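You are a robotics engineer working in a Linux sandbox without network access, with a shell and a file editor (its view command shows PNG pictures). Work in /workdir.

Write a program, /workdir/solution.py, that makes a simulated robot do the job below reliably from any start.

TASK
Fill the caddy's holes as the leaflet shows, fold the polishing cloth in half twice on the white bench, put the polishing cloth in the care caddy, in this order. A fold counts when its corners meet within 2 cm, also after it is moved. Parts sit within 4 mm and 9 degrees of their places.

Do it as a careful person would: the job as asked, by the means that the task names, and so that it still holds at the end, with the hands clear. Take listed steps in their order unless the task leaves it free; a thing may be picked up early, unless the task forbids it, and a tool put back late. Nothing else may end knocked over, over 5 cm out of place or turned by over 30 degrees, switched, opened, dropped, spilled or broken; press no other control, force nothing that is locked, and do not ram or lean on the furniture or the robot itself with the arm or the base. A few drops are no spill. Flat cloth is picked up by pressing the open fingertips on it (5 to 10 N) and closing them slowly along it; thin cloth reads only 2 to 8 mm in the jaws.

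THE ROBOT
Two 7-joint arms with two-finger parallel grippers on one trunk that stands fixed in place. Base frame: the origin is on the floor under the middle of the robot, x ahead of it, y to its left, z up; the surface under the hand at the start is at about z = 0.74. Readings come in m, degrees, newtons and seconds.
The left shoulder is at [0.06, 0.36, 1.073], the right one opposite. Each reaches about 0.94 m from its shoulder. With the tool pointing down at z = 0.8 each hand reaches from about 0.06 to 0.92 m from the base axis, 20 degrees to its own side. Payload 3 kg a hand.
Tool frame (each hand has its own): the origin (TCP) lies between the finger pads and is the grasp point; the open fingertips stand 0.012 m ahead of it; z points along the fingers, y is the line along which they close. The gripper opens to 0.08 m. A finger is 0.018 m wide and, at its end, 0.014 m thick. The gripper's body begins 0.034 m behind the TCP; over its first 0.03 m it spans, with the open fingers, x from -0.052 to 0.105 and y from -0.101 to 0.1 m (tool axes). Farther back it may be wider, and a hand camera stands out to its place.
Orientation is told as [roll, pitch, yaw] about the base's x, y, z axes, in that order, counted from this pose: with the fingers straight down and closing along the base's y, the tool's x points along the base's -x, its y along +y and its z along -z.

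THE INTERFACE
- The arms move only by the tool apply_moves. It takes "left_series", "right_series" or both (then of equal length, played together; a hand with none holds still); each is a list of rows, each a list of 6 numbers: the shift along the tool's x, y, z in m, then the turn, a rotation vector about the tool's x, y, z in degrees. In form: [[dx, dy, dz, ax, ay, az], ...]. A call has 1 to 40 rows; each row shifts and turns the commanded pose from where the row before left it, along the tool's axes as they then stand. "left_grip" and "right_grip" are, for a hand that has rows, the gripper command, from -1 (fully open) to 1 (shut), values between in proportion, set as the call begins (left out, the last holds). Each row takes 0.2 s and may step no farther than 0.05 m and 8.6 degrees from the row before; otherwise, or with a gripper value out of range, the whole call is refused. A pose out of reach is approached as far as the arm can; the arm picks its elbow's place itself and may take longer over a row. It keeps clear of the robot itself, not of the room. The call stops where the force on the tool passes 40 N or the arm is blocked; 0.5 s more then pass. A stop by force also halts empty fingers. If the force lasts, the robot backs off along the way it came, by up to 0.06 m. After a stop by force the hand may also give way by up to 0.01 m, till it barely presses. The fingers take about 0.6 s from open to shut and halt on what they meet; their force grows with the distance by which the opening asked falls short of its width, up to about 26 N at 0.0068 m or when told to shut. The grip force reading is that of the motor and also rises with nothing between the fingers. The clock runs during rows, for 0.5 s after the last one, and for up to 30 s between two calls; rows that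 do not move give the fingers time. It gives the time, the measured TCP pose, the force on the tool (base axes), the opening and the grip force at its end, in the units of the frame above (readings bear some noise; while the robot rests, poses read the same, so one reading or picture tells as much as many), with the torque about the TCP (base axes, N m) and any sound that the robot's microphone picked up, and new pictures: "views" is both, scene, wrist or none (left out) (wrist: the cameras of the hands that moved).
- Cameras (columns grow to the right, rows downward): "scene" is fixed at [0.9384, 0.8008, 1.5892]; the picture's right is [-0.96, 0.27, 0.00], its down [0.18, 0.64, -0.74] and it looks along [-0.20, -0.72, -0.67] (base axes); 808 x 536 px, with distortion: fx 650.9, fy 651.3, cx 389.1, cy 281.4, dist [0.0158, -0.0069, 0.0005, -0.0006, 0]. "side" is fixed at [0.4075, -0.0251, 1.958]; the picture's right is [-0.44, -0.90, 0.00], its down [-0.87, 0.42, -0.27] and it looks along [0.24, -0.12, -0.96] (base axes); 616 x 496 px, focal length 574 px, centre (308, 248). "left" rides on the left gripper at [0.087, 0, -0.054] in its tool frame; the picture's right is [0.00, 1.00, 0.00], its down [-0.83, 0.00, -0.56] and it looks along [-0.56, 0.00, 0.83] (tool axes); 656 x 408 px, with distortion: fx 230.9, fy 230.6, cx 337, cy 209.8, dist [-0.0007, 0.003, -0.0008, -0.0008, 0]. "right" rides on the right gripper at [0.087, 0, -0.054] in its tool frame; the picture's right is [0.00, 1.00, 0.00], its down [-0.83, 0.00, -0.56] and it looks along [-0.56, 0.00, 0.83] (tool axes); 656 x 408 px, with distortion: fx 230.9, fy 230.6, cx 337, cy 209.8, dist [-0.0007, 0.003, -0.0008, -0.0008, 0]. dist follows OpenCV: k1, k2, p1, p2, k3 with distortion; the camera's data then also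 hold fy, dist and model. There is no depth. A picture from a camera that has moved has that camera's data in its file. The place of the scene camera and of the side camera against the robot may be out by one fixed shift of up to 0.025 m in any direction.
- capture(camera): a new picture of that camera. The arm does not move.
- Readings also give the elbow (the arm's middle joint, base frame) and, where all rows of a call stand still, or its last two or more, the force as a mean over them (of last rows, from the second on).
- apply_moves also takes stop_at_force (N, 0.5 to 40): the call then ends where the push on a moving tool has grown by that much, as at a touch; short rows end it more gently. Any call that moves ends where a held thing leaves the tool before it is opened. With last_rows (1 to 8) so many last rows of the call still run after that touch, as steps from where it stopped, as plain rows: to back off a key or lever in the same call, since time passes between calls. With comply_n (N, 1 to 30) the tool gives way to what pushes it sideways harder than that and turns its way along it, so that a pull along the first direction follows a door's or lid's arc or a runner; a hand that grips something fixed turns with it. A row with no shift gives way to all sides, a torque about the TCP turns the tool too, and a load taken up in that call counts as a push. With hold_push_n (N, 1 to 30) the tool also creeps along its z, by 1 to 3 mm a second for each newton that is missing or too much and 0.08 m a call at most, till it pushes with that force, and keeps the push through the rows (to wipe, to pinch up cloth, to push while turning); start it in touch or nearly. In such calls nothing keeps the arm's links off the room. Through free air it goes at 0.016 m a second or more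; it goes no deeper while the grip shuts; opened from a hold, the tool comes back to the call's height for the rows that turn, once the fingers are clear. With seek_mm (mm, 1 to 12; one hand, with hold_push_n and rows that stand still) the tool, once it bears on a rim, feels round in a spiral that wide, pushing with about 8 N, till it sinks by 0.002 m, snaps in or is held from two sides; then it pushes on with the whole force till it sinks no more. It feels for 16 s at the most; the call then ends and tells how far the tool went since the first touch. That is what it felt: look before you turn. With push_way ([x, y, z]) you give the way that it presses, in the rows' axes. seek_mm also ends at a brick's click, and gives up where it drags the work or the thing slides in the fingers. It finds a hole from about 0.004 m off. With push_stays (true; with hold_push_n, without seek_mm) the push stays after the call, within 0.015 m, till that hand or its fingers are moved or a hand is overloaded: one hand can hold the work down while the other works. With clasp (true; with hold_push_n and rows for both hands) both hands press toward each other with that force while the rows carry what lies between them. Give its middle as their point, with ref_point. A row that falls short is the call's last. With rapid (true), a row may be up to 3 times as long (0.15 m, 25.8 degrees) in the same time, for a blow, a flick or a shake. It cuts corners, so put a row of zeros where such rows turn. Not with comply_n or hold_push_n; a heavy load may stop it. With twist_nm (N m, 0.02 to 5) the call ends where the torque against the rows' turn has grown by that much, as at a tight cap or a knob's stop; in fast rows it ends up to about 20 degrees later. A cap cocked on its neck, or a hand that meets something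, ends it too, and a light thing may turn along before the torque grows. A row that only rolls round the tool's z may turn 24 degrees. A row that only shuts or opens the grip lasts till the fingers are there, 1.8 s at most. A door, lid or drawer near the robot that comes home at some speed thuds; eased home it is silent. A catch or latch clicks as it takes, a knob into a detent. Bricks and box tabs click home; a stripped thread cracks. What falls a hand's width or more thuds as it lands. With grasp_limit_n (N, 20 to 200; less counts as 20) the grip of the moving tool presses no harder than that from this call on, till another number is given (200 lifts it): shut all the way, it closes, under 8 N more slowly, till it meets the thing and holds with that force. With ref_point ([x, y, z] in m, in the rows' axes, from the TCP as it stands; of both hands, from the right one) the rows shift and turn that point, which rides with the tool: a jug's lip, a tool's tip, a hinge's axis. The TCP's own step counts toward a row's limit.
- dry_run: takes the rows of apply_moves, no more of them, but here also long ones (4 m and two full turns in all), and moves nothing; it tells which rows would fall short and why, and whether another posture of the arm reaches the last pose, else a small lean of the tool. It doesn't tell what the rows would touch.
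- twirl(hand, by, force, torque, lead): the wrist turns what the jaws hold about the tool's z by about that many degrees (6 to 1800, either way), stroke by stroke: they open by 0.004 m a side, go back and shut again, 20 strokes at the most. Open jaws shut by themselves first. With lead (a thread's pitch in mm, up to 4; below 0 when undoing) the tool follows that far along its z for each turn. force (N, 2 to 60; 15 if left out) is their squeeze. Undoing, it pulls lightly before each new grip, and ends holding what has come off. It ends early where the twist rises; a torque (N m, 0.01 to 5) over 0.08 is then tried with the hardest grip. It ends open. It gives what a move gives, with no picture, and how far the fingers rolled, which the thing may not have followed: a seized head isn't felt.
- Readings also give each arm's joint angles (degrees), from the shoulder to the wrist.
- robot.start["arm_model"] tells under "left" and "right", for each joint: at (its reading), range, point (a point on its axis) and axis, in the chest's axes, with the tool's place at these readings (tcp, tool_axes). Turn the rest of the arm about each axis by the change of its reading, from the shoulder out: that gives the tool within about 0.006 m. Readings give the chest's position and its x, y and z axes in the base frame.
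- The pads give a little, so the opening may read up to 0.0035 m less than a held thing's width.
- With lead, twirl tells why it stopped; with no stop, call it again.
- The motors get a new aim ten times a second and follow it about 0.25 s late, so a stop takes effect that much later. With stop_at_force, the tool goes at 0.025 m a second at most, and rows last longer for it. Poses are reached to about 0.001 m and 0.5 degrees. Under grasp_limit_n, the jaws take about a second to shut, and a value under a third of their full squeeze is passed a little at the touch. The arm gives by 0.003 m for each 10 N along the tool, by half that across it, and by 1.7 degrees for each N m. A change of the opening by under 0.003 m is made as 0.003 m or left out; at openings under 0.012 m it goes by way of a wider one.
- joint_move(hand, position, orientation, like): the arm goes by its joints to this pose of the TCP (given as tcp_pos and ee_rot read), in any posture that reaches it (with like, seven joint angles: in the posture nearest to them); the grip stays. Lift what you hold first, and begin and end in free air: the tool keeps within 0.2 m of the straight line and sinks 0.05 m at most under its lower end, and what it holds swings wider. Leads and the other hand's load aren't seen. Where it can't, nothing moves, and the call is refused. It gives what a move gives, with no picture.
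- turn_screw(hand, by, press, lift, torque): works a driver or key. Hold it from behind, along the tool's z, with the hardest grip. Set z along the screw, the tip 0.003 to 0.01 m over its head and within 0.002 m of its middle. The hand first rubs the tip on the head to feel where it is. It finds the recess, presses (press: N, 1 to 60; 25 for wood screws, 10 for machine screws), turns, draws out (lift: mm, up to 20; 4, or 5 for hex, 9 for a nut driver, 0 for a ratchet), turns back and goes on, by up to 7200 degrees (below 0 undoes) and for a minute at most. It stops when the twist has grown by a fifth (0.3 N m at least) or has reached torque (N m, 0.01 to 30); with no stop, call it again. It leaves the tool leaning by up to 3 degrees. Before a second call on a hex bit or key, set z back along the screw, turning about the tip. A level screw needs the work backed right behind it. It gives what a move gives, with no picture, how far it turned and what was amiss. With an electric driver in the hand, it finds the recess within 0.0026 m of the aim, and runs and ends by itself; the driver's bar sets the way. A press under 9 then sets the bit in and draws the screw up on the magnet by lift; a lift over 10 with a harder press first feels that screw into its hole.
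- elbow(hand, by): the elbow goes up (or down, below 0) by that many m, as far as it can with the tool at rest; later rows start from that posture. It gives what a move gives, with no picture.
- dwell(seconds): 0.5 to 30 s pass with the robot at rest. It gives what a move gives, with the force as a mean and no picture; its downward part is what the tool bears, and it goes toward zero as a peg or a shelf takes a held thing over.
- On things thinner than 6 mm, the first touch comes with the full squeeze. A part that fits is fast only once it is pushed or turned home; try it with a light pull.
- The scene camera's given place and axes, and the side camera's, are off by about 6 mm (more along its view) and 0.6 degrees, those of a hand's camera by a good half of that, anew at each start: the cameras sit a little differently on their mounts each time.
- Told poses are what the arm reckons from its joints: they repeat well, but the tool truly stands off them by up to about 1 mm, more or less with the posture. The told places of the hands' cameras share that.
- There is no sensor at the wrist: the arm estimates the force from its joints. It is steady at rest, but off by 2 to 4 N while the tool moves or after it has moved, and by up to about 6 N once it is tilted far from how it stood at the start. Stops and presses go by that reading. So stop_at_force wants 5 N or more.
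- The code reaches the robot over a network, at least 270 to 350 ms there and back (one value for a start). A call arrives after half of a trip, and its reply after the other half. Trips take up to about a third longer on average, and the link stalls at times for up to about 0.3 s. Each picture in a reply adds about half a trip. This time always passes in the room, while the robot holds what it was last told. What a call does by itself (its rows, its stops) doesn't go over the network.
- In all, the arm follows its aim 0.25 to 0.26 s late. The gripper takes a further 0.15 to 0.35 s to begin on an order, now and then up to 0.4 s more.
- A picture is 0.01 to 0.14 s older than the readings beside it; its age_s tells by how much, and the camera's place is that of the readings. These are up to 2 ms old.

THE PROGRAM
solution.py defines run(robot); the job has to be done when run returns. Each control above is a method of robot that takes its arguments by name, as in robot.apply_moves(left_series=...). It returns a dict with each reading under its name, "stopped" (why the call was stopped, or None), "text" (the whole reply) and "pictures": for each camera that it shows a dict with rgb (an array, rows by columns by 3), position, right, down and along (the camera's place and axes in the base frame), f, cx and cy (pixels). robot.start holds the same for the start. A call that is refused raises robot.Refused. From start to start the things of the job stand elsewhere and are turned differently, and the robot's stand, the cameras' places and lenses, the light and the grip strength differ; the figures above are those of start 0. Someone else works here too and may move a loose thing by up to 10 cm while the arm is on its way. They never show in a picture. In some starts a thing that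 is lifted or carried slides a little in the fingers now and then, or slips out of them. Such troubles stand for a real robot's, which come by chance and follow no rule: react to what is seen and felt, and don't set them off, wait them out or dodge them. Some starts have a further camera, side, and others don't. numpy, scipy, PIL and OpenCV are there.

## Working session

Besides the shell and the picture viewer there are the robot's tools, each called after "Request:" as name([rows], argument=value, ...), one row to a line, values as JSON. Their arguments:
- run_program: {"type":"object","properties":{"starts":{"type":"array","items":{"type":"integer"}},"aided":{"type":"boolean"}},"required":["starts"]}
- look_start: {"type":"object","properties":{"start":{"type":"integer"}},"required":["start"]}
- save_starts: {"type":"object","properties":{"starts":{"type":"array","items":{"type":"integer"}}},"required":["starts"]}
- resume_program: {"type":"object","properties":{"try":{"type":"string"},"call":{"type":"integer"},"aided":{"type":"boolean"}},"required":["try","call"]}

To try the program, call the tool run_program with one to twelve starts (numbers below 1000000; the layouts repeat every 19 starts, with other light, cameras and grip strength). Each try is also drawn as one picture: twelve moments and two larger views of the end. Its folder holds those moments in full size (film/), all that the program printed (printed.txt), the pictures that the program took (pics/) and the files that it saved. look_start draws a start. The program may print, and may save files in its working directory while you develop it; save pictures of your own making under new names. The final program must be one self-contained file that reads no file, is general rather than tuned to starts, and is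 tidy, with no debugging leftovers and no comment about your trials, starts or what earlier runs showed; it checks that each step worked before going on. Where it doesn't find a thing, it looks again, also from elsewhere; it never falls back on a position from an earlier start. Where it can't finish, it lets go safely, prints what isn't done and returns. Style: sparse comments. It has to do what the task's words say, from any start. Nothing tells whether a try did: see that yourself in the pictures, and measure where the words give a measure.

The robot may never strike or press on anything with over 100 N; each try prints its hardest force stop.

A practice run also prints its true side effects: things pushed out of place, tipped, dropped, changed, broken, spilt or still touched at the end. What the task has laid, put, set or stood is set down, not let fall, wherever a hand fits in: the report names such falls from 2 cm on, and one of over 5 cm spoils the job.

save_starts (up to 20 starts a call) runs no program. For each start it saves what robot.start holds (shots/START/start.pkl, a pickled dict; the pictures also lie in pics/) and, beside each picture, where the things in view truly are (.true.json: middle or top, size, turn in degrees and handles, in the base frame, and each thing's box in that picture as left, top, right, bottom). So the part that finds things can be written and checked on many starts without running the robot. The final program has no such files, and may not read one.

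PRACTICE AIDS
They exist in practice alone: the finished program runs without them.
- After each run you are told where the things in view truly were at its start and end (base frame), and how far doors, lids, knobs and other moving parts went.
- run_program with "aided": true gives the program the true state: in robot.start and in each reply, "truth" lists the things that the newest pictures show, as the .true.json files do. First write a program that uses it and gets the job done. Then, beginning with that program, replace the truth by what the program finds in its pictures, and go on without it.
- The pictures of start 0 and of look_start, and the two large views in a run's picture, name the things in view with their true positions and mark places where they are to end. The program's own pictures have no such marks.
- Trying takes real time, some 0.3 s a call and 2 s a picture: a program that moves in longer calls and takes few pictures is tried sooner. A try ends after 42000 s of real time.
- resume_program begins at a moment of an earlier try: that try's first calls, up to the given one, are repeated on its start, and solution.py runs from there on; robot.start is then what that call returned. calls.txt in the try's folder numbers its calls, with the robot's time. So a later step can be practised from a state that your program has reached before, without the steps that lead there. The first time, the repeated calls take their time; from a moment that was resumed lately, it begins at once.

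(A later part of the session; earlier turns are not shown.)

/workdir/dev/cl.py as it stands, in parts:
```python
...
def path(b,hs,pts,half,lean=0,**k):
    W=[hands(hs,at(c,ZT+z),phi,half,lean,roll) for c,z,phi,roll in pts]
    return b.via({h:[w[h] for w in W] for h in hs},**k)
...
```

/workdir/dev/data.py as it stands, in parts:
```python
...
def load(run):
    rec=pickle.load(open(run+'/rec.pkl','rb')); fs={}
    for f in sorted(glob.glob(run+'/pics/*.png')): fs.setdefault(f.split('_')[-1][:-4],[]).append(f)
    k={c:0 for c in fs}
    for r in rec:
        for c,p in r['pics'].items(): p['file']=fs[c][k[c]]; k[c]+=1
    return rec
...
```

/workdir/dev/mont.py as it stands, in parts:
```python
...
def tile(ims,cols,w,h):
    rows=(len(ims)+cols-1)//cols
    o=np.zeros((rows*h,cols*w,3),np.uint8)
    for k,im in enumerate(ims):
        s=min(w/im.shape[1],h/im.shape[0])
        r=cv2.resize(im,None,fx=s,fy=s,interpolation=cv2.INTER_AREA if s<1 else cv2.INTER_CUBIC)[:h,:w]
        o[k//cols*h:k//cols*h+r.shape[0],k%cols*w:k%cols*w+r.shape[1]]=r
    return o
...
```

```bash
cd /workdir; for s in 1 20 39 58 77 96 6 25 44 63 82 101; do echo "=== $s"; grep -E '^(#|!!|\{)' runs/022_start$s/log.txt | cut -c1-170; done
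```

```text
=== 1
{}
## flat [[0,0,0],[-29,-301,0],[273,-335,0],[301,-35,0]] 0.743 1.0 D 432
# held [2.0, 2.0]
## fold1 [[10,8,0],[-292,10,0],[-300,0,-3],[0,0,0]] 0.756 0.53 D 310
## over [20,24] [0,-3]
# held [0.0]
# held [0.0]
=== 20
{'sw': 0, 'diag': 45, 'off': 0.025, 'rho': 25}
## flat [[0,0,0],[-29,-301,0],[273,-335,0],[301,-35,0]] 0.743 1.0 D 432
# held [2.2, 1.9]
## fold1 [[9,10,0],[-294,12,1],[-298,6,-1],[0,0,0]] 0.755 0.53 D 307
## over [17,19] [1,-1]
# held [1.0]
# held [6.1]
# scooped 2.2 [22, 18, 5, 153, -132, 19, 84]
## tips [[-11,-10,24],[-10,-6,20]] 17
## up [[1,14,0],[-191,-11,160],[-191,-7,157],[0,0,0]] 0.901 0.35 D 251
## far [277,-5,0]
## laid [[2,14,0],[-32,-13,34],[-33,-9,31],[0,0,0]] 0.775 0.25 D 55
## fold2 [[3,14,0],[19,-22,0],[0,-21,7],[0,0,0]] 0.771 0.27 D 39
## pressed [[3,14,0],[21,-20,0],[0,-20,6],[0,0,0]] 0.774 0.27 D 38
## turned [[4,13,0],[21,-21,0],[0,-20,4],[0,0,0]] 0.775 0.27 D 38
## dragged [[6,15,-37],[23,4,-6],[2,6,-2],[0,0,-31]] 0.774 0.24 D 37
## at [13,1,-19]
# scooped 3.2 [55, 37, 6, 117, -65, 28, 28]
## tips [[-18,24,-48],[-5,33,20],[-11,18,23],[-15,15,-42]]
## hung [[46,38,99],[35,6,329],[41,-9,334],[0,0,72]] 1.079 0.12 D 265
## down [[19,-53,6],[9,42,34],[-9,45,40],[0,0,6]] 0.811 0.18 D 107
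## moved [[20,-54,6],[11,69,6],[-14,74,14],[0,0,6]] 0.804 0.2 D 133
## centre [15,-3,13]
=== 39
{'al': 22, 'pin': 0.03, 'lat': 0.135, 'land': -15, 'bias': 0.0005, 'more': 10, 'F': 9}
## flat [[0,0,0],[-29,-301,0],[273,-335,0],[301,-35,0]] 0.743 1.0 D 432
# held [1.8, 1.8]
## fold1 [[10,9,0],[-293,8,0],[-298,1,-1],[0,0,0]] 0.755 0.53 D 309
## over [19,21] [0,-1]
# held [0.0]
# held [1.5]
# scooped 2.1 [20, 17, 11, 156, -126, 27, 85]
## tips [[-10,3,18],[-11,4,18]] 17
## up [[6,9,0],[-184,-1,155],[-184,1,155],[0,0,0]] 0.896 0.34 D 245
## far [273,-5,0]
## laid [[6,9,0],[-24,-6,30],[-25,-5,31],[0,0,0]] 0.772 0.23 D 45
## fold2 [[7,8,0],[-15,-10,39],[-21,-9,39],[0,0,0]] 0.78 0.24 D 51
=== 58
{'al': 15, 'v': 0.025, 'W': 0.046, 'pin': 0.03, 'diag': 45, 'sw': 0, 'land': 15, 'ln': 3, 'off': 0.06}
## flat [[0,0,0],[-29,-301,0],[273,-335,0],[301,-35,0]] 0.743 1.0 D 432
# held [2.0, 1.9]
## fold1 [[10,9,0],[-293,11,0],[-300,2,-2],[0,0,0]] 0.756 0.53 D 309
## over [17,21] [0,-2]
# held [2.6]
# scooped 2.2 [-10, 21, 38, 157, -124, 34, 70]
## tips [[-17,4,26],[-2,-9,2]] 16
## up [[3,14,0],[-179,-12,163],[-179,-21,137],[0,0,0]] 0.904 0.33 D 246
## far [267,6,0]
## laid [[2,13,0],[-36,-7,39],[-28,-17,14],[0,0,0]] 0.78 0.25 D 58
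## fold2 [[2,14,0],[16,-6,3],[-23,-12,15],[0,0,0]] 0.772 0.26 D 41
## pressed [[3,14,0],[17,-7,4],[-27,-17,18],[0,0,0]] 0.773 0.26 D 47
## turned [[3,14,0],[16,-8,4],[-32,-14,19],[0,0,0]] 0.774 0.25 D 51
## dragged [[3,8,-25],[17,-4,-4],[-29,-5,14],[0,0,-16]] 0.773 0.25 D 52
## at [7,2,-8]
=== 77
{'bias': 0.0025, 'lat': 0.125, 'u': -0.009, 'F': 4, 'off': 0.03, 'v4': 0.03}
## flat [[0,0,0],[-29,-301,0],[273,-335,0],[301,-35,0]] 0.743 1.0 D 432
# held [2.1, 2.0]
## fold1 [[9,10,0],[-294,10,1],[-298,4,-2],[0,0,0]] 0.756 0.53 D 308
## over [19,21] [1,-2]
# held [4.3]
# scooped 2.0 [12, 17, 17, 156, -130, 28, 83]
## tips [[-10,-13,18],[-11,-6,19]] 20
## up [[2,13,0],[-191,-23,150],[-191,-19,151],[0,0,0]] 0.892 0.35 D 248
## far [279,2,0]
## laid [[0,13,0],[-26,-28,28],[-26,-24,28],[0,0,0]] 0.769 0.25 D 56
## fold2 [[0,13,0],[23,-22,0],[0,-25,29],[0,0,0]] 0.773 0.26 D 48
=== 96
{'al': 20, 'v': 0.032, 'rho': 25, 'ln': 10, 'diag': 20, 'more': 15, 'v4': 0.032, 'off': 0.03}
## flat [[0,0,0],[-29,-300,0],[273,-335,0],[301,-35,0]] 0.743 1.0 D 432
# held [1.8, 1.8]
## fold1 [[10,7,0],[-293,9,1],[-297,1,-2],[0,0,0]] 0.755 0.53 D 307
## over [21,22] [1,-2]
# held [2.1]
# scooped 1.8 [24, 17, 4, 154, -141, 19, 96]
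## tips [[-12,-16,24],[-18,-9,22]] 20
## up [[4,13,0],[-180,-23,157],[-180,-22,159],[0,0,0]] 0.9 0.35 D 245
## far [272,1,0]
## laid [[4,12,0],[-22,-24,32],[-30,-22,34],[0,0,0]] 0.775 0.26 D 59
!! short loose  ['[-3,-2,0]', '[-7,-2,-1]'] [0, 0]
!! short iron  ['[-23,-7,0]', '[-36,-12,-2]'] [0, 1]
## fold2 [[4,12,0],[7,-19,0],[-7,-39,17],[0,0,0]] 0.772 0.27 D 55
=== 6
{}
## flat [[0,0,0],[15,-302,0],[319,-292,0],[303,9,0]] 0.743 1.0 D 432
# held [1.9, 1.9]
## fold1 [[8,9,0],[-295,10,1],[-300,2,-2],[0,0,0]] 0.755 0.53 D 308
## over [19,21] [1,-2]
# held [0.0]
# held [1.6]
# scooped 2.0 [18, 24, 17, 144, -115, 28, 71]
## tips [[-12,-5,22],[-11,0,19]] 17
## up [[3,10,0],[-185,-9,158],[-185,-4,156],[0,0,0]] 0.899 0.35 D 246
## far [275,-4,0]
## laid [[3,10,1],[-29,-16,33],[-30,-10,32],[0,0,0]] 0.774 0.25 D 53
## fold2 [[4,11,0],[11,-20,0],[8,-17,11],[0,0,0]] 0.776 0.25 D 33
## pressed [[4,11,0],[12,-22,0],[7,-21,18],[0,0,0]] 0.777 0.25 D 37
## turned [[4,12,0],[11,-22,0],[6,-20,17],[0,0,0]] 0.777 0.25 D 36
## dragged [[5,14,-35],[12,-1,-7],[11,8,-3],[0,0,-31]] 0.777 0.23 D 33
## at [11,-3,-19]
# scooped 3.3 [35, 33, 16, 126, -92, 30, 42]
## tips [[-24,39,-42],[-19,38,-9],[-21,37,9],[-11,33,-40]]
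## hung [[2,32,117],[33,40,315],[41,37,336],[0,0,109]] 1.08 0.13 D 234
## down [[65,-21,6],[89,120,25],[95,86,46],[0,0,5]] 0.809 0.24 D 151
## moved [[65,-20,6],[95,133,6],[96,116,11],[0,0,5]] 0.806 0.27 D 164
## centre [-4,-26,15]
=== 25
{'sw': 0, 'diag': 45, 'off': 0.025, 'rho': 25}
## flat [[0,0,0],[15,-302,0],[319,-292,0],[303,9,0]] 0.743 1.0 D 432
# held [1.9, 1.9]
## fold1 [[10,9,0],[-293,11,0],[-299,2,-2],[0,0,0]] 0.756 0.54 D 310
## over [19,22] [0,-2]
# held [8.9]
# scooped 2.2 [16, 24, 16, 143, -112, 22, 66]
## tips [[-7,0,17],[-7,3,16]] 18
!! short lift stopped in row 5 (right hand): the held thing left the tool; the comma ['[-50,-16,-73]', '[-65,-21,-77]'] [0, 18]
## up [[1,13,0],[-271,-5,74],[-270,0,73],[0,0,0]] 0.815 0.49 D 282
## far [288,-3,0]
## laid [[1,15,6],[-33,-8,28],[-34,-4,28],[0,0,1]] 0.776 0.27 D 46
## fold2 [[0,14,0],[-6,-6,9],[-18,-4,23],[0,0,0]] 0.776 0.27 D 34
## pressed [[0,14,0],[-9,-10,17],[-23,-4,26],[0,0,0]] 0.768 0.27 D 39
## turned [[1,14,0],[-10,-8,17],[-25,-2,27],[0,0,0]] 0.768 0.27 D 41
## dragged [[1,8,-24],[-4,-2,2],[-21,11,17],[0,0,-15]] 0.764 0.26 D 47
## at [4,0,-5]
=== 44
{'al': 22, 'pin': 0.03, 'lat': 0.135, 'land': -15, 'bias': 0.0005, 'more': 10, 'F': 9}
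## flat [[0,0,0],[15,-302,0],[319,-292,0],[303,9,0]] 0.743 1.0 D 432
# held [1.9, 1.9]
## fold1 [[9,8,0],[-295,9,0],[-301,2,-1],[0,0,0]] 0.755 0.53 D 310
## over [19,22] [0,-1]
# held [1.9]
# scooped 1.9 [36, 23, -1, 143, -112, 23, 75]
## tips [[-13,-14,27],[-13,0,22]] 16
## up [[-6,14,0],[-182,-23,163],[-183,-8,159],[0,0,0]] 0.904 0.35 D 245
## far [267,1,0]
## laid [[-6,14,1],[-21,-21,35],[-27,-6,35],[0,0,0]] 0.783 0.25 D 51
## fold2 [[-3,15,0],[-6,-33,7],[-8,-6,19],[0,0,0]] 0.784 0.26 D 49
=== 63
{'al': 15, 'v': 0.025, 'W': 0.046, 'pin': 0.03, 'diag': 45, 'sw': 0, 'land': 15, 'ln': 3, 'off': 0.06}
## flat [[0,0,0],[15,-302,0],[319,-292,0],[303,9,0]] 0.743 1.0 D 432
# held [2.1, 2.1]
## fold1 [[8,9,0],[-296,10,1],[-300,6,-1],[0,0,0]] 0.755 0.53 D 307
## over [15,18] [1,-1]
# held [8.3]
# scooped 2.1 [28, 23, 7, 144, -112, 24, 67]
## tips [[-10,-5,19],[-11,-1,19]] 14
## up [[3,11,0],[-187,-11,158],[-188,-7,160],[0,0,0]] 0.901 0.34 D 250
## far [276,-2,0]
## laid [[3,12,0],[-28,-15,29],[-28,-12,30],[0,0,0]] 0.771 0.26 D 50
## fold2 [[3,12,0],[14,-21,0],[3,-26,20],[0,0,0]] 0.782 0.27 D 42
## pressed [[3,12,0],[13,-20,0],[4,-27,18],[0,0,0]] 0.785 0.27 D 43
## turned [[3,12,0],[14,-20,0],[4,-27,18],[0,0,0]] 0.785 0.26 D 43
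## dragged [[5,18,-27],[15,-3,-4],[5,-4,16],[0,0,-29]] 0.784 0.26 D 48
## at [7,-1,-11]
=== 82
{'bias': 0.0025, 'lat': 0.125, 'u': -0.009, 'F': 4, 'off': 0.03, 'v4': 0.03}
## flat [[0,0,0],[15,-302,0],[319,-292,0],[303,9,0]] 0.743 1.0 D 432
# held [2.1, 2.0]
## fold1 [[10,8,0],[-293,11,0],[-297,4,-2],[0,0,0]] 0.756 0.53 D 307
## over [19,21] [0,-2]
# held [0.0]
# held [2.0]
# scooped 3.6 [32, 23, 3, 143, -116, 23, 75]
## tips [[-8,-6,10],[-5,-2,7]] 21
## up [[1,13,0],[-177,-18,142],[-177,-14,139],[0,0,0]] 0.895 0.34 D 230
## far [264,6,0]
## laid [[2,12,0],[-36,-11,20],[-36,-6,17],[0,0,0]] 0.772 0.25 D 49
## fold2 [[2,13,0],[0,-14,15],[0,-7,17],[0,0,0]] 0.775 0.26 D 31
## pressed [[2,13,0],[0,-14,15],[1,-8,19],[0,0,0]] 0.778 0.26 D 31
## turned [[6,11,0],[-4,-13,15],[-6,-1,19],[0,0,0]] 0.778 0.27 D 30
## dragged [[6,11,-2],[-4,-13,16],[-3,-2,18],[0,0,-1]] 0.778 0.26 D 32
## at [27,19,8]
# scooped 3.4 [37, 36, 16, 122, -88, 32, 40]
## tips [[-8,35,8],[10,29,5],[5,24,15],[-2,28,-2]]
## hung [[3,5,323],[17,2,301],[14,3,314],[0,0,310]] 1.065 0.11 D 26
## down [[-3,-2,32],[-4,-12,27],[-14,-9,32],[0,0,20]] 0.786 0.14 D 20
## moved [[2,12,21],[-1,-17,34],[-5,-12,32],[0,0,16]] 0.784 0.15 D 32
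## centre [14,8,13]
=== 101
{'al': 20, 'v': 0.032, 'rho': 25, 'ln': 10, 'diag': 20, 'more': 15, 'v4': 0.032, 'off': 0.03}
## flat [[0,0,0],[15,-302,0],[319,-292,0],[303,9,0]] 0.743 1.0 D 432
# held [1.9, 1.9]
## fold1 [[10,8,0],[-292,11,-2],[-299,0,-4],[0,0,0]] 0.756 0.53 D 309
## over [24,27] [-2,-4]
# held [0.0]
# held [2.9]
# scooped 2.3 [30, 24, 3, 142, -122, 16, 79]
## tips [[-10,5,23],[-11,-3,21]] 24
## up [[6,13,0],[-191,-6,152],[-191,-13,152],[0,0,0]] 0.893 0.35 D 250
## far [281,4,0]
## laid [[7,12,0],[-35,-2,32],[-35,-9,31],[0,0,0]] 0.773 0.27 D 56
## fold2 [[6,13,0],[-3,1,1],[-6,-7,3],[0,0,0]] 0.763 0.27 D 24
## pressed [[7,12,0],[-3,1,2],[-6,-6,4],[0,0,0]] 0.764 0.28 D 23
## turned [[6,13,0],[-4,2,2],[-8,-5,4],[0,0,0]] 0.765 0.28 D 23
## dragged [[4,6,-29],[-3,6,-12],[-7,2,-5],[0,0,-20]] 0.765 0.27 D 27
## at [4,-1,-17]
# scooped 5.3 [34, 34, 16, 124, -82, 27, 33]
## tips [[-21,30,20],[-14,21,35],[-11,21,31],[-5,20,-10]]
## hung [[-3,10,335],[7,0,346],[8,1,341],[0,0,303]] 1.087 0.09 D 44
## down [[15,-2,41],[0,-12,54],[-1,-14,49],[0,0,11]] 0.795 0.21 D 45
## moved [[6,13,8],[0,0,13],[-3,-7,14],[0,0,6]] 0.778 0.24 D 22
## centre [24,20,6]
```

```bash
cd /workdir; cat dev/show.py dev/mont.py; ls runs/022_start101/ runs/022_start101/pics | head -80; python - <<'E'
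import pickle
r=pickle.load(open('runs/022_start101/rec.pkl','rb'))
print([(i,x['tag'],list(x['pics'])) for i,x in enumerate(r)])
print(r[-1]['truth']['polishing cloth'])
E
```

```text
import sys,cv2,glob
sys.path.insert(0,'/workdir/dev')
from mont import tile
out=sys.argv[1]; cols=int(sys.argv[2]); w=int(sys.argv[3]); fs=sys.argv[4:]
ims=[]
for f in fs:
    im=cv2.imread(f); cv2.putText(im,f.split('/')[-1][:-4],(5,18),0,0.6,(0,255,255),2); ims.append(im)
h=int(w*ims[0].shape[0]/ims[0].shape[1])
cv2.imwrite(out,tile(ims,cols,w,h))
import pickle,json,numpy as np,cv2,sys
def tile(ims,cols,w,h):
    rows=(len(ims)+cols-1)//cols
    o=np.zeros((rows*h,cols*w,3),np.uint8)
    for k,im in enumerate(ims):
        s=min(w/im.shape[1],h/im.shape[0])
        r=cv2.resize(im,None,fx=s,fy=s,interpolation=cv2.INTER_AREA if s<1 else cv2.INTER_CUBIC)[:h,:w]
        o[k//cols*h:k//cols*h+r.shape[0],k%cols*w:k%cols*w+r.shape[1]]=r
    return o
if __name__=='__main__':
  for part,(a,b) in enumerate([(1,7),(7,13),(13,19)]):
    ims=[]
    for i in range(a,b):
        s=pickle.load(open(f'shots/{i}/start.pkl','rb'))
        im=s['pictures']['scene']['rgb'][...,::-1].copy()
        cv2.putText(im,str(i),(10,30),0,1,(0,0,255),2)
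        ims.append(im)
    cv2.imwrite(f'v/scene{part}.png',tile(ims,3,660,450))
runs/022_start101/:
calls.txt
film
film.png
log.txt
pics
printed.txt
rec.pkl
solution.py

runs/022_start101/pics:
000_left.json
000_left.png
000_right.json
000_right.png
000_scene.json
000_scene.png
000_side.json
000_side.png
003_right.json
003_right.png
005_right.json
005_right.png
006_right.json
006_right.png
008_right.json
008_right.png
009_right.json
009_right.png
011_right.json
011_right.png
022_left.json
022_left.png
022_right.json
022_right.png
023_left.json
023_left.png
023_right.json
023_right.png
032_right.json
032_right.png
041_right.json
041_right.png
051_right.json
051_right.png
054_left.json
054_left.png
056_left.json
056_left.png
062_left.json
062_left.png
064_left.json
064_left.png
064_right.json
064_right.png
065_left.json
065_left.png
065_right.json
065_right.png
074_right.json
074_right.png
078_right.json
078_right.png
079_right.json
079_right.png
083_right.json
083_right.png
086_right.json
086_right.png
087_right.json
087_right.png
093_right.json
093_right.png
095_right.json
095_right.png
095_scene.json
095_scene.png
096_right.json
096_right.png
097_right.json
[(0, 'start', ['scene', 'right', 'left', 'side']), (1, 'survey', ['right']), (2, 'survey', ['right']), (3, 'survey', ['right']), (4, 'survey', ['right']), (5, 'survey', ['right']), (6, 'flat', ['right']), (7, 'pinch', ['right', 'left']), (8, 'hoist', ['right', 'left']), (9, 'strip', ['right']), (10, 'pinch', ['right']), (11, 'pinch', ['right']), (12, 'low', ['left']), (13, 'scoop', ['left']), (14, 'part', ['left']), (15, 'lift', ['right', 'left']), (16, 'arc', ['right', 'left']), (17, 'square', ['right']), (18, 'down', ['right']), (19, 'turn', ['right']), (20, 'edge', ['right']), (21, 'low', ['right']), (22, 'scoop',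 ['right']), (23, 'part', ['right']), (24, 'hang', ['scene', 'right']), (25, 'carry', ['right']), (26, 'tray', ['right']), (27, 'end', ['right'])]
{'name': 'polishing cloth', 'centre': [0.641, -0.379, 0.752], 'corners': [[0.737, -0.423, 0.749], [0.695, -0.304, 0.756], [0.551, -0.329, 0.747], [0.585, -0.454, 0.77]], 'top_z': 0.778, 'own_corners': [[0.737, -0.423, 0.749], [0.724, -0.418, 0.754], [0.717, -0.415, 0.755], [0.724, -0.418, 0.747]], 'lies_open': 0.24}
```

View /workdir/start0/pics/000_scene.png

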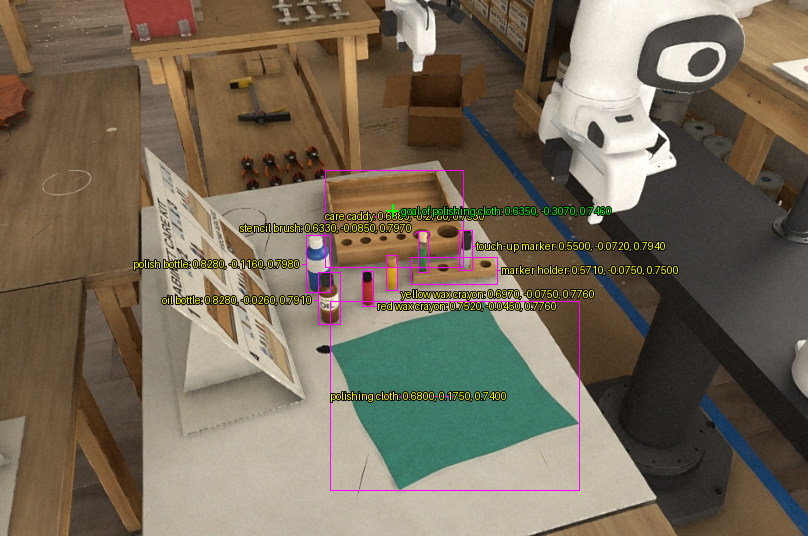

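```bash
cd /workdir; P=runs/022_start101/pics; python dev/show.py v/a.png 4 490 $P/011_right.png $P/032_right.png $P/041_right.png $P/051_right.png $P/054_left.png $P/062_left.png $P/064_left.png $P/064_right.png $P/065_left.png $P/065_right.png $P/074_right.png $P/083_right.png $P/093_right.png $P/095_right.png $P/097_right.png $(ls $P/*_right.png | tail -1)
```

```text
(no output)
```

View /workdir/v/a.png

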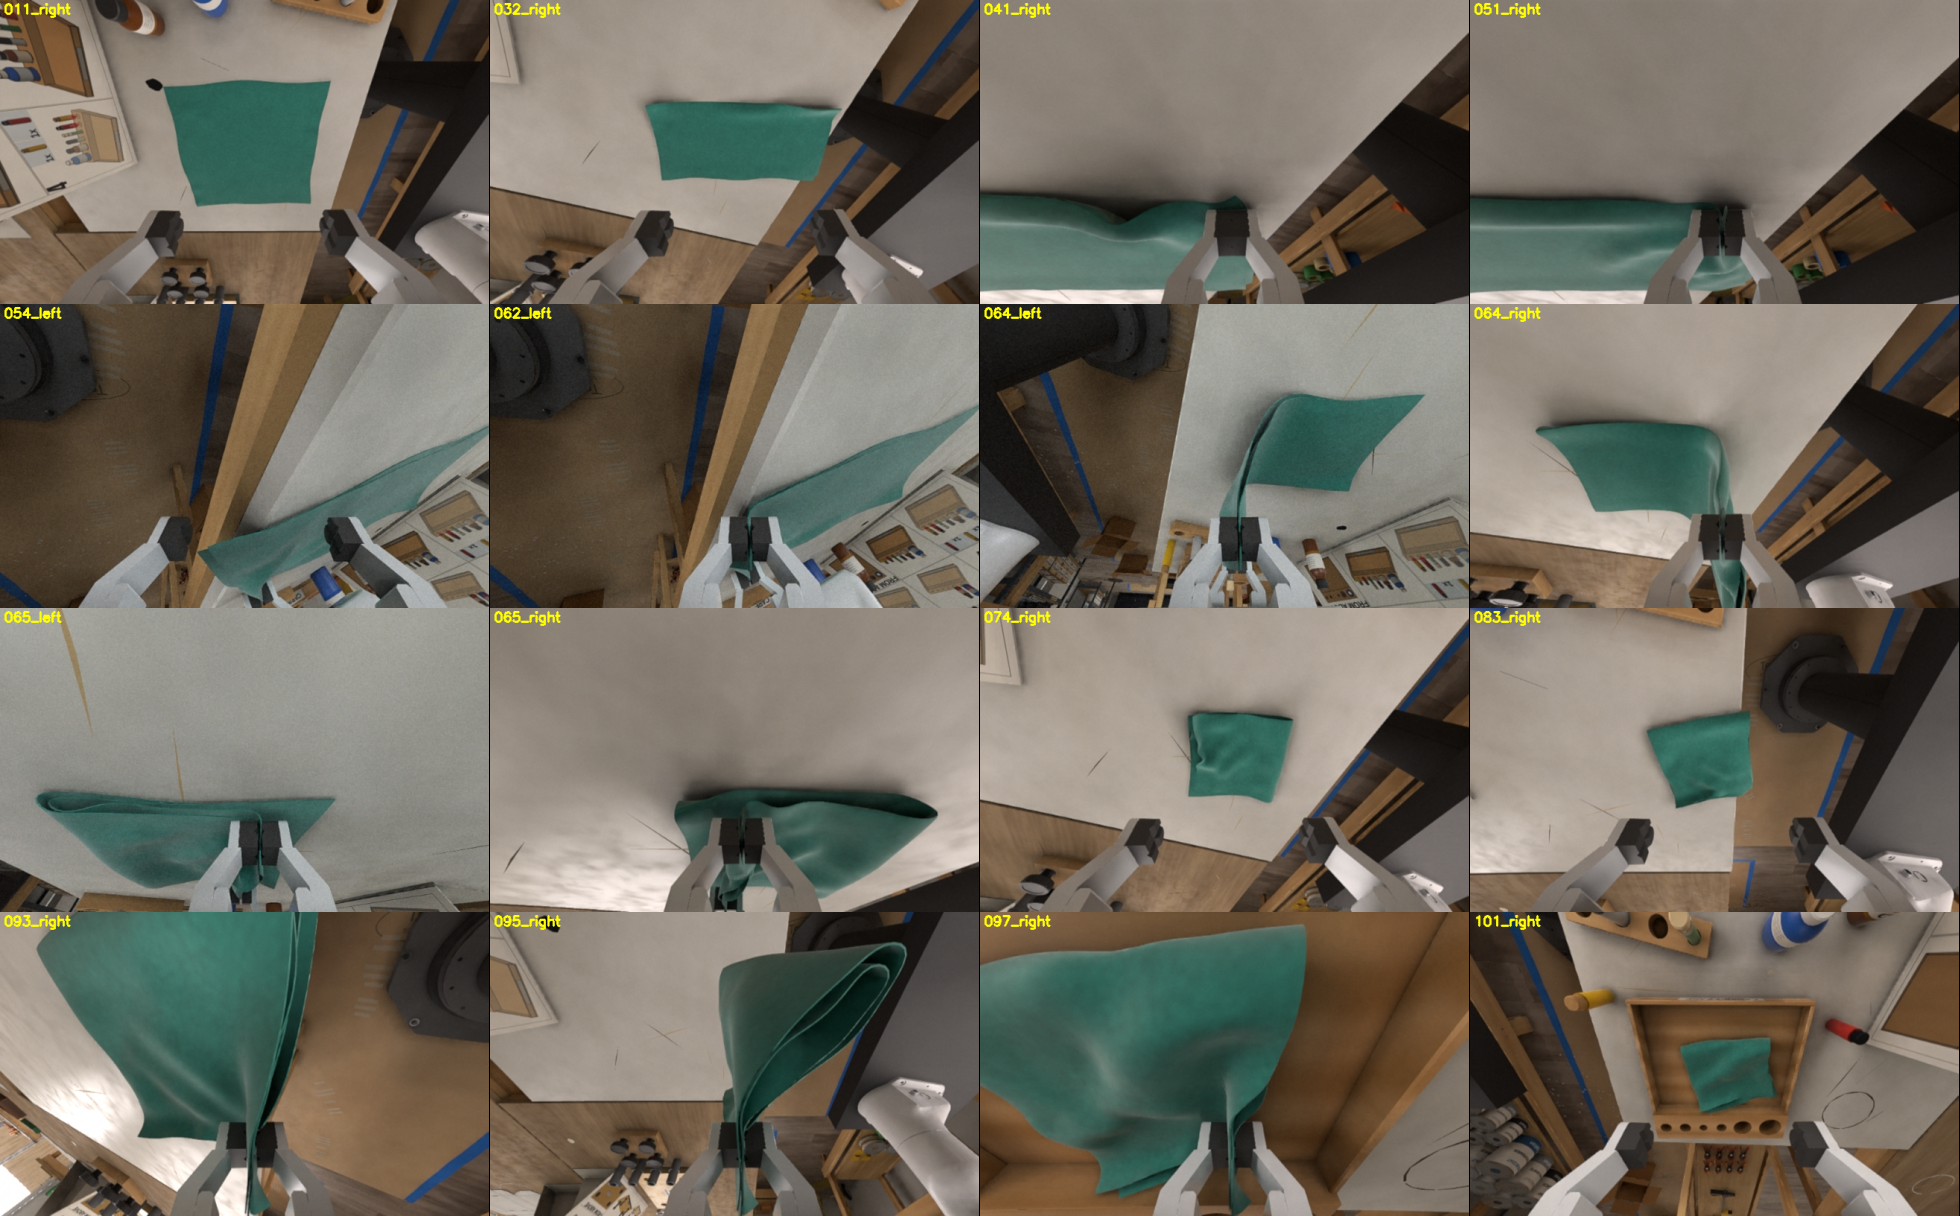

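```bash
cd /workdir; cat > dev/tags.py <<'E'
# tags.py OUT cols w RUN tag:cam[:k][:crop] starts...
import sys,cv2,glob,pickle,numpy as np
sys.path.insert(0,'/workdir/dev')
from mont import tile
def pics(run,start):
    d=f'/workdir/runs/{run}_start{start}'; r=pickle.load(open(d+'/rec.pkl','rb'))
    nos=sorted({f.split('/')[-1][:-4].split('_')[0] for f in glob.glob(d+'/pics/*.png')},key=int)
    for x,n in zip(r,nos): x['no']=n; x['dir']=d
    return r
def get(run,start,tag,cam,k=-1):
    c=[x for x in pics(run,start) if x['tag']==tag and cam in x['pics']]
    if not c or k>=len(c): return None
    return c[k],cv2.imread(f"{c[k]['dir']}/pics/{c[k]['no']}_{cam}.png")
if __name__=='__main__':
    out,cols,w,run=sys.argv[1],int(sys.argv[2]),int(sys.argv[3]),sys.argv[4]; ims=[]
    for s in sys.argv[6:]:
        for spec in sys.argv[5].split(','):
            p=spec.split(':'); g=get(run,s,p[0],p[1],int(p[2]) if len(p)>2 and p[2] else -1)
            im=g[1] if g else np.zeros((408,656,3),np.uint8)
            if len(p)>3: x0,y0,x1,y1=map(int,p[3].split('.')); im=cv2.resize(im[y0:y1,x0:x1],None,fx=2,fy=2,interpolation=cv2.INTER_CUBIC)
            cv2.putText(im,f'{s} {p[0]}',(5,20),0,0.7,(0,255,255),2); ims.append(im)
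    cv2.imwrite(out,tile(ims,cols,w,int(w*ims[0].shape[0]/ims[0].shape[1])))
E
python dev/tags.py v/a.png 4 480 022 square:right::210.110.470.300 20 39 58 77 96 6 25 44 63 82 101
```

```text
(no output)
```

View /workdir/v/a.png

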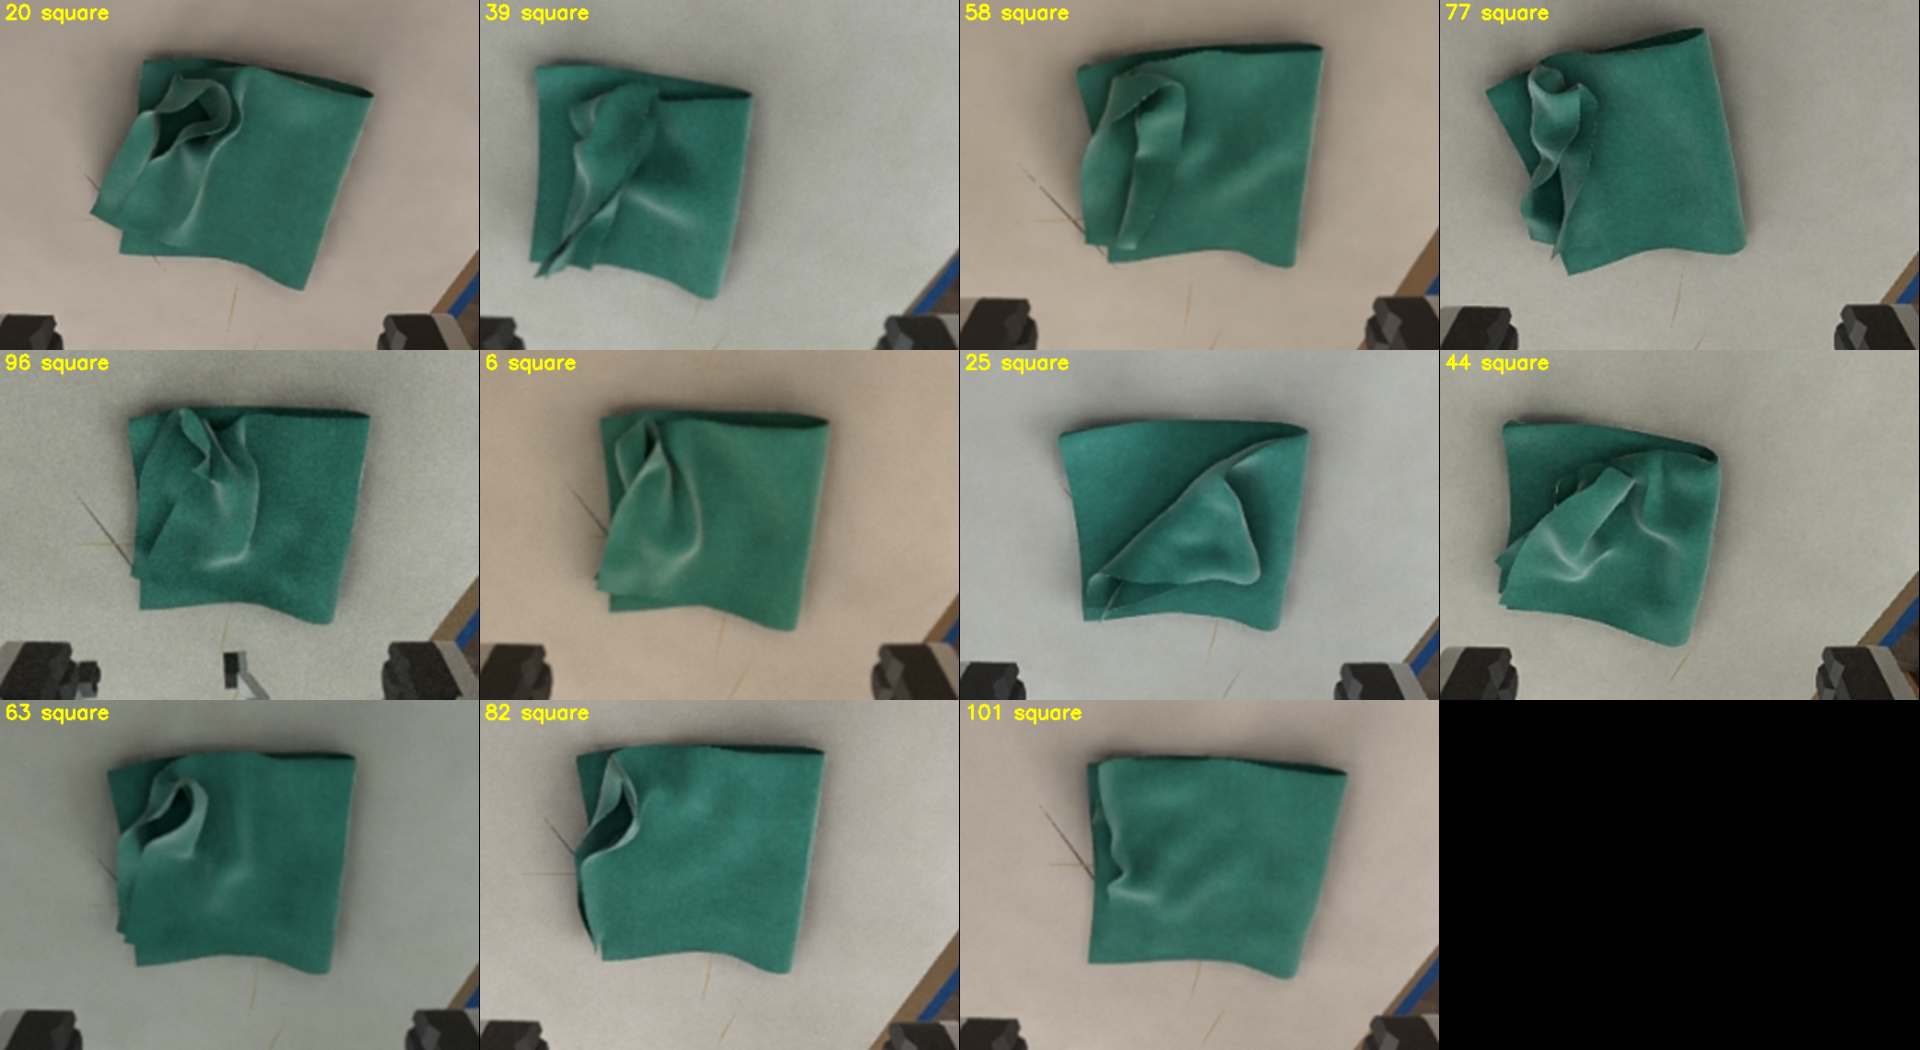

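```bash
cd /workdir; grep -n -A32 'def fold1' dev/e15.py | cut -c1-260; grep -l 'left the tool' runs/0{19,20,21}*/log.txt runs/0{19,20,21}*/printed.txt runs/0{19,20,21}*/calls.txt 2>/dev/null; tail -5 runs/022_start101/calls.txt | cut -c1-200
```

```text
12:def fold1(b,A,al,far,W=0.04):
13-    C=b.corners(); f=unit(at(C[3]+C[2]-C[0]-C[1],0)); phi=ang(f)+90; c=C.mean(0)+f*0.0035
14-    d,s=dirv(al),dirv(al+90); p1=al+180*(far=='right'); ln=(0,-10) if far=='right' else (0,10)
15-    b.go(pair(at(c,0.9),phi,0.15),grip=W)
16-    ok=b.pinch(pair(c,phi,0.131),{h:W for h in H},3,7); L('# held',[b.r[h+'_grip_width']*1000 for h in H])
17-    if not ok: return
18-    G=A+d*0.151+s*(0.132-0.145); c2=G-s*0.02
19-    P=[pair(at(c,ZT+z),phi,0.131) for z in (0.015,0.04,0.075,0.11,0.145,0.16)]
20-    n=int(abs(p1-phi)/7)+1
21-    P+=[pair(at(c+(c2-c)*u,ZT+0.16),phi+(p1-phi)*u,0.131,np.array(ln)*u) for u in np.linspace(0,1,n+1)[1:]]
22-    seq(b,P+P[-1:]*3,tag='hoist')
23-    seq(b,[pair(at(G+s*u,ZT+z),p1,0.131,ln) for u,z in SW],tag='lay')
24-    b.still(H,3,grip=0.05); b.up(H,0.08,step=0.02); b.up(H,0.06)
25-    pl,pr=b.pose('left')[0],b.pose('right')[0]
26-    if far=='left': b.via({'left':[(pl+[0,0.04,0],ori(al-175)),(pl+[-.04,0.08,0],ori(al-130)),(pl+[-.15,0.1,0],ori(al-90))],'right':[(pr+[0,-0.12,0],ori(al+10)),(pr+[0,-0.2,0],ori(al+50)),(pr+[0,-0.22,0],ori(al+90))]},views='both')
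27-    else: b.via({'left':[(pl+[0,0.05,0],ori(al-30)),(pl+[0.03,0.06,0],ori(al-90))],'right':[(pr+[-0.02,-0.12,0],ori(al+150)),(pr+[-0.2,-0.18,0],ori(al+90))]},views='both')
28-    rep(b,'fold1',d); return True
29-
30-RHO=30
31-def RR(al,r,ln): return about(dirv(al+90),-r)@about(dirv(al),ln)@ori(al+90)
32-def scoop(b,xe,y,al,ln,other={}):
33-    R=RR(al,RHO,ln); d=dirv(al); n=R[:,1]*np.sign(R[:,1]@d); W=0.08
34-    def T(u,z,w): return {'right':(np.array([xe+u,y+u*np.tan(np.radians(al)),0.7415+z])+n*w/2-0.012*R[:,2],R)}
35-    b.go({**other,**T(-0.05,0.1,W)},grip={'left':0.04,'right':W},views='wrist')
36-    seq(b,[T(-0.045,0.03,W),T(-0.034,-0.005,W),T(-0.022,-0.026,W)],step=0.015,tag='low',views='wrist')
37-    seq(b,[T(-0.007,-0.025,W),T(-0.006,0.001,W)],step=0.005,views='wrist',tag='scoop')
38-    for w in (0.062,0.044,0.026): seq(b,[T(-0.006,0.001,w)],step=0.004,grip=w,tag='part')
39-    b.still(['right'],1,grip=0.013); b.still(['right'],3,grip=0,views='wrist',tag='shut')
40-    return T(-0.006,0.001,0.026)['right'][0]+0.012*R[:,2]
41-def fold2(b,xe,al,V):
42-    near,end=[1,2],[0,3]; LN=V['ln']
43-    C=b.corners(); L('## fold1 over',mm(xe-C[near,0]),mm(C[near,2]-.741),mm(C[near,1]))
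44-    d,s=dirv(al),dirv(al+90); E0=at(d*(C[end].mean(0)@d-0.303)+s*max(C[near]@s),0)
runs/019_start193/log.txt
runs/019_start197/log.txt
runs/020_start205/log.txt
runs/020_start206/log.txt
72 186.5 s apply_moves
73 190.6 s apply_moves
74 193.6 s apply_moves
75 195.2 s apply_moves
76 197.4 s apply_moves
```

```bash
cd /workdir; for d in runs/014_*; do echo == $d; grep -E '^(#|!!|\{)' $d/log.txt | cut -c1-150 | head -12; done | head -70; cat dev/kin.py | head -60
```

```text
== runs/014_start1
{'v': 0.013, 'rho': 30, 'W': 0.055, 'sw': 0, 'T': 0.06}
# held [2.0, 2.0] [[491, 377, 741], [459, 76, 741], [723, 42, 741], [757, 343, 741]]
# hung [1.6, 2.0] [[642, 62, 762], [340, 78, 762], [339, 69, 763], [638, 57, 767]]
# laid [[643, 108, 741], [341, 109, 734], [340, 105, 735], [640, 107, 742]]
## fold1 [[0, 0, 0], [3, 302, -6], [-1, 303, -5], [-1, 3, 1]] {'centre': [0.489, 0.178, 0.742], 'top_z': 0.755, 'lies_open': 0.52}
## fold1 over [8, 9]
!! short  stopped in row 5 (left hand): the arm was blocked (arm near the other arm); the commanded pose is now the measured one [[1.0, 0.0, 0.0002], 
!! short low None 120.0]|right joints allow a turn about the tool's z of: [90.0, -140.0]|chest position: [-0.0001, -0.0001, 1.0731]|chest axes: [[1.0,
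== runs/014_start101
{'v': 0.009, 'rho': 25, 'W': 0.065, 'sw': 1, 'T': 0.06}
# held [1.9, 1.9] [[491, 246, 741], [505, -57, 741], [771, -51, 741], [759, 252, 741]]
# hung [1.9, 1.9] [[697, -26, 762], [394, -36, 762], [393, -38, 763], [690, -35, 766]]
# laid [[698, 3, 741], [396, 0, 737], [393, -3, 738], [694, 2, 742]]
## fold1 [[0, 0, 0], [-1, 303, -2], [-4, 307, -2], [-2, 5, 0]] {'centre': [0.544, 0.072, 0.742], 'top_z': 0.755, 'lies_open': 0.53}
## fold1 over [2, 6]
# held [1.7, 0.0] [[701, 3, 741], [398, 3, 739], [394, 1, 740], [696, 1, 741]]
== runs/014_start20
{'v': 0.013, 'rho': 30, 'W': 0.055, 'sw': 1, 'T': 0.06}
# held [1.9, 1.9] [[492, 377, 741], [459, 76, 741], [723, 42, 741], [755, 343, 741]]
!! short hoist None t the tool's z of: [90.0, -110.0]|right joints allow a turn about the tool's z of: [60.0, -300.0]|chest position: [0.0002, -0.0, 1
# hung [1.9, 1.9] [[642, 72, 760], [340, 77, 761], [338, 72, 761], [637, 61, 764]]
# laid [[646, 110, 741], [344, 106, 735], [340, 104, 736], [639, 105, 742]]
## fold1 [[0, 0, 0], [-4, 301, -8], [-6, 306, -8], [-5, 8, 1]] {'centre': [0.485, 0.178, 0.741], 'top_z': 0.754, 'lies_open': 0.52}
## fold1 over [7, 12]
!! short  None s z of: [0.0, -70.0]|right joints allow a turn about the tool's z of: [90.0, 0.0]|chest position: [0.0001, 0.0001, 1.0729]|chest axes: 
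!! short low None ut the tool's z of: [20.0, -80.0]|right joints allow a turn about the tool's z of: [90.0, -160.0]|chest position: [0.0002, -0.0, 1.0
== runs/014_start25
{'v': 0.013, 'rho': 30, 'W': 0.055, 'sw': 1, 'T': 0.06}
# held [1.9, 1.9] [[492, 246, 741], [505, -57, 741], [771, -51, 741], [760, 251, 741]]
# hung [1.9, 1.9] [[693, -38, 761], [391, -30, 762], [389, -37, 762], [686, -49, 766]]
# laid [[694, 3, 741], [392, 1, 734], [388, -2, 734], [686, 0, 742]]
## fold1 [[0, 0, 0], [-1, 301, -9], [-4, 305, -10], [-3, 8, 0]] {'centre': [0.534, 0.072, 0.741], 'top_z': 0.754, 'lies_open': 0.53}
## fold1 over [9, 13]
!! short  None of: [230.0, 0.0]|right joints allow a turn about the tool's z of: [80.0, -240.0]|chest position: [0.0002, -0.0001, 1.0729]|chest axes: 
# held [1.6, 1.9] [[692, 3, 741], [405, 5, 752], [403, 4, 754], [684, -1, 741]]
!! short lift None  the tool's z of: [310.0, -10.0]|right joints allow a turn about the tool's z of: [160.0, -210.0]|chest position: [0.0001, -0.0, 1.
## fold2 up [[222, -77, 0], [1, -64, 148], [1, -66, 150], [214, -81, 1]]
!! short arc None  tool's z of: [310.0, -10.0]|right joints allow a turn about the tool's z of: [160.0, -200.0]|chest position: [0.0, -0.0, 1.0729]|ch
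# laid [[622, -8, 741], [419, 3, 886], [419, 1, 888], [614, -12, 742]]
== runs/014_start39
{'v': 0.018, 'rho': 30, 'W': 0.055, 'sw': 0, 'T': 0.05}
# held [2.4, 1.8] [[490, 377, 741], [459, 75, 741], [724, 44, 741], [749, 345, 741]]
# hung [2.4, 1.8] [[636, 66, 760], [335, 81, 763], [330, 72, 763], [628, 58, 765]]
# laid [[636, 106, 741], [337, 109, 728], [332, 104, 727], [630, 107, 742]]
## fold1 [[0, 0, 0], [3, 297, -16], [-2, 301, -18], [1, 6, 1]] {'centre': [0.479, 0.178, 0.74], 'top_z': 0.755, 'lies_open': 0.51}
## fold1 over [11, 15]
!! short  None ol's z of: [0.0, -70.0]|right joints allow a turn about the tool's z of: [90.0, 0.0]|chest position: [0.0001, -0.0, 1.073]|chest axes: 
!! short low None  about the tool's z of: [20.0, -90.0]|right joints allow a turn about the tool's z of: [90.0, -150.0]|chest position: [0.0, -0.0, 1.
== runs/014_start44
{'v': 0.018, 'rho': 30, 'W': 0.055, 'sw': 0, 'T': 0.05}
# held [1.7, 2.4] [[492, 246, 741], [505, -57, 741], [772, -51, 741], [758, 252, 741]]
# hung [1.7, 2.4] [[694, -31, 775], [392, -34, 761], [383, -39, 762], [683, -56, 766]]
# laid [[699, 29, 741], [399, 2, 736], [386, 0, 729], [685, 0, 741]]
## fold1 [[0, 0, 0], [-28, 300, -7], [-30, 314, -17], [-34, 19, 0]] {'centre': [0.533, 0.078, 0.741], 'top_z': 0.761, 'lies_open': 0.55}
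## fold1 over [1, 15]
# held [1.0, 0.0] [[697, 29, 741], [397, 6, 732], [384, 7, 720], [678, -4, 741]]
== runs/014_start58
{'v': 0.013, 'rho': 40, 'W': 0.05, 'sw': 1, 'T': 0.078}
# held [2.0, 1.9] [[490, 377, 741], [460, 75, 741], [723, 43, 741], [752, 344, 741]]
# hung [2.0, 1.9] [[644, 67, 764], [342, 73, 761], [340, 68, 761], [633, 59, 768]]
# laid [[645, 107, 741], [343, 106, 734], [337, 103, 735], [637, 108, 742]]
## fold1 [[0, 0, 0], [-2, 301, -8], [-5, 306, -8], [0, 7, 1]] {'centre': [0.486, 0.178, 0.741], 'top_z': 0.755, 'lies_open': 0.53}
## fold1 over [7, 12]
!! short  None s z of: [0.0, -80.0]|right joints allow a turn about the tool's z of: [90.0, -10.0]|chest position: [-0.0, -0.0003, 1.073]|chest axes: 
!! short low None  z of: [0.0, -100.0]|right joints allow a turn about the tool's z of: [90.0, -60.0]|chest position: [-0.0, -0.0003, 1.073]|chest axe
== runs/014_start6
{'v': 0.013, 'rho': 30, 'W': 0.055, 'sw': 0, 'T': 0.06}
# held [1.9, 2.0] [[492, 246, 741], [504, -56, 741], [771, -50, 741], [758, 252, 741]]
# hung [1.9, 1.9] [[693, -40, 761], [391, -29, 763], [385, -30, 762], [686, -46, 765]]
import numpy as np, pickle
from scipy.spatial.transform import Rotation as Rot
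from scipy.optimize import least_squares
M=pickle.load(open('/workdir/shots/0/start.pkl','rb'))['arm_model']
R0=np.diag([-1.,1,-1]); Z=np.array([0,0,1.]); CH=np.array([0,0,1.073])
def fk(h,q):
    m=M[h]; R=np.eye(3); t=np.zeros(3); P=[];A=[]
    for a,p,d in zip(np.array(m['axis']),np.array(m['point']),np.radians(np.array(q)-m['at'])):
        P.append(R@p+t+CH); A.append(R@a)
        Q=Rot.from_rotvec(a/np.linalg.norm(a)*d).as_matrix(); t=R@(p-Q@p)+t; R=R@Q
    return R@m['tcp']+t+CH,R@np.array(m['tool_axes']).T,np.array(P),np.array(A)
def ik(h,p,R,q0,w=0.0003):
    lo,hi=np.array(M[h]['range']).T; home=np.array([0,0,0,125,0,60,0.]); wt=np.array([.3,0,1,0,1,0,0])
    def f(q):
        a,B,_,_=fk(h,q); return np.r_[(a-p)*10,Rot.from_matrix(B@R.T).as_rotvec()*2,(q-home)*wt*w]
    q=least_squares(f,np.clip(q0,lo+1,hi-1),bounds=(lo,hi)).x
    return q,np.linalg.norm(fk(h,q)[0]-p)
def ori(yaw=0,lean=0,roll=0): return Rot.from_euler('xyz',[roll,-lean,yaw],degrees=True).as_matrix()@R0
def about(ax,deg): return Rot.from_rotvec(np.array(ax)/np.linalg.norm(ax)*np.radians(deg)).as_matrix()
def dirv(a): return np.array([np.cos(np.radians(a)),np.sin(np.radians(a)),0])
def segd(a,b,c,d):
    u=np.linspace(0,1,15)[:,None]; return np.linalg.norm((a+(b-a)*u)[:,None]-(c+(d-c)*u)[None],axis=2).min()
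def caps(h,q):
    p,R,P,A=fk(h,q); z=R[:,2]
    return {'up':(P[0],P[2],.07),'fore':(P[3],P[4],.065),'w6':(P[4],p-z*.207,.05),'w7':(p-z*.25,p-z*.11,.046)}
def gap(ql,qr):
    a,b=caps('left',ql),caps('right',qr)
    return min((round(segd(*a[i][:2],*b[j][:2])-a[i][2]-b[j][2],3),i,j) for i in a for j in b)
if __name__=='__main__':
    np.set_printoptions(precision=3,suppress=True,linewidth=200)
    print(fk('left',[98,21,-52,172,0,-32,-40])[0],fk('right',[32,16,15,141,-109,19,58])[0],gap([98,21,-52,172,0,-32,-40],[32,16,15,141,-109,19,58]),gap([88,24,-43,169,0,-33,-41],[31,23,15,137,-115,19,62]))
    for al in (-20,-35):
      for xe,y in [(.3,.05),(.35,.05),(.35,.2),(.4,.2),(.5,.05),(.5,.2)]:
        d=dirv(al); s=dirv(al+90); A=np.array([xe-.02,y,.75]); out=[]
        ql,qr=np.array([0,0,0,125,0,60,-60.]),np.array([40,0,0,125,0,60,-60.])
        for nm,pr,Rr,pl,Rl in [('lay',A+d*.28+s*.145,ori(al+180),A+d*.02+s*.145,ori(al)),
            ('scoop',A-d*.01,about(s,-30)@ori(al+90),A+d*.025+s*.135,ori(al-90)),
            ('top',A+d*.1+Z*.15+s*.008,ori(al+90),A+d*.1+s*.135+Z*.15,ori(al-90)),
            ('land',A+d*.24+s*.008,ori(al+90),A+d*.24+s*.135,ori(al-90))]:
            ql,e1=ik('left',pl,Rl,ql); qr,e2=ik('right',pr,Rr,qr)
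            print(al,xe,y,nm,ql.round().astype(int),qr.round().astype(int),round(e1+e2,3),gap(ql,qr))
```

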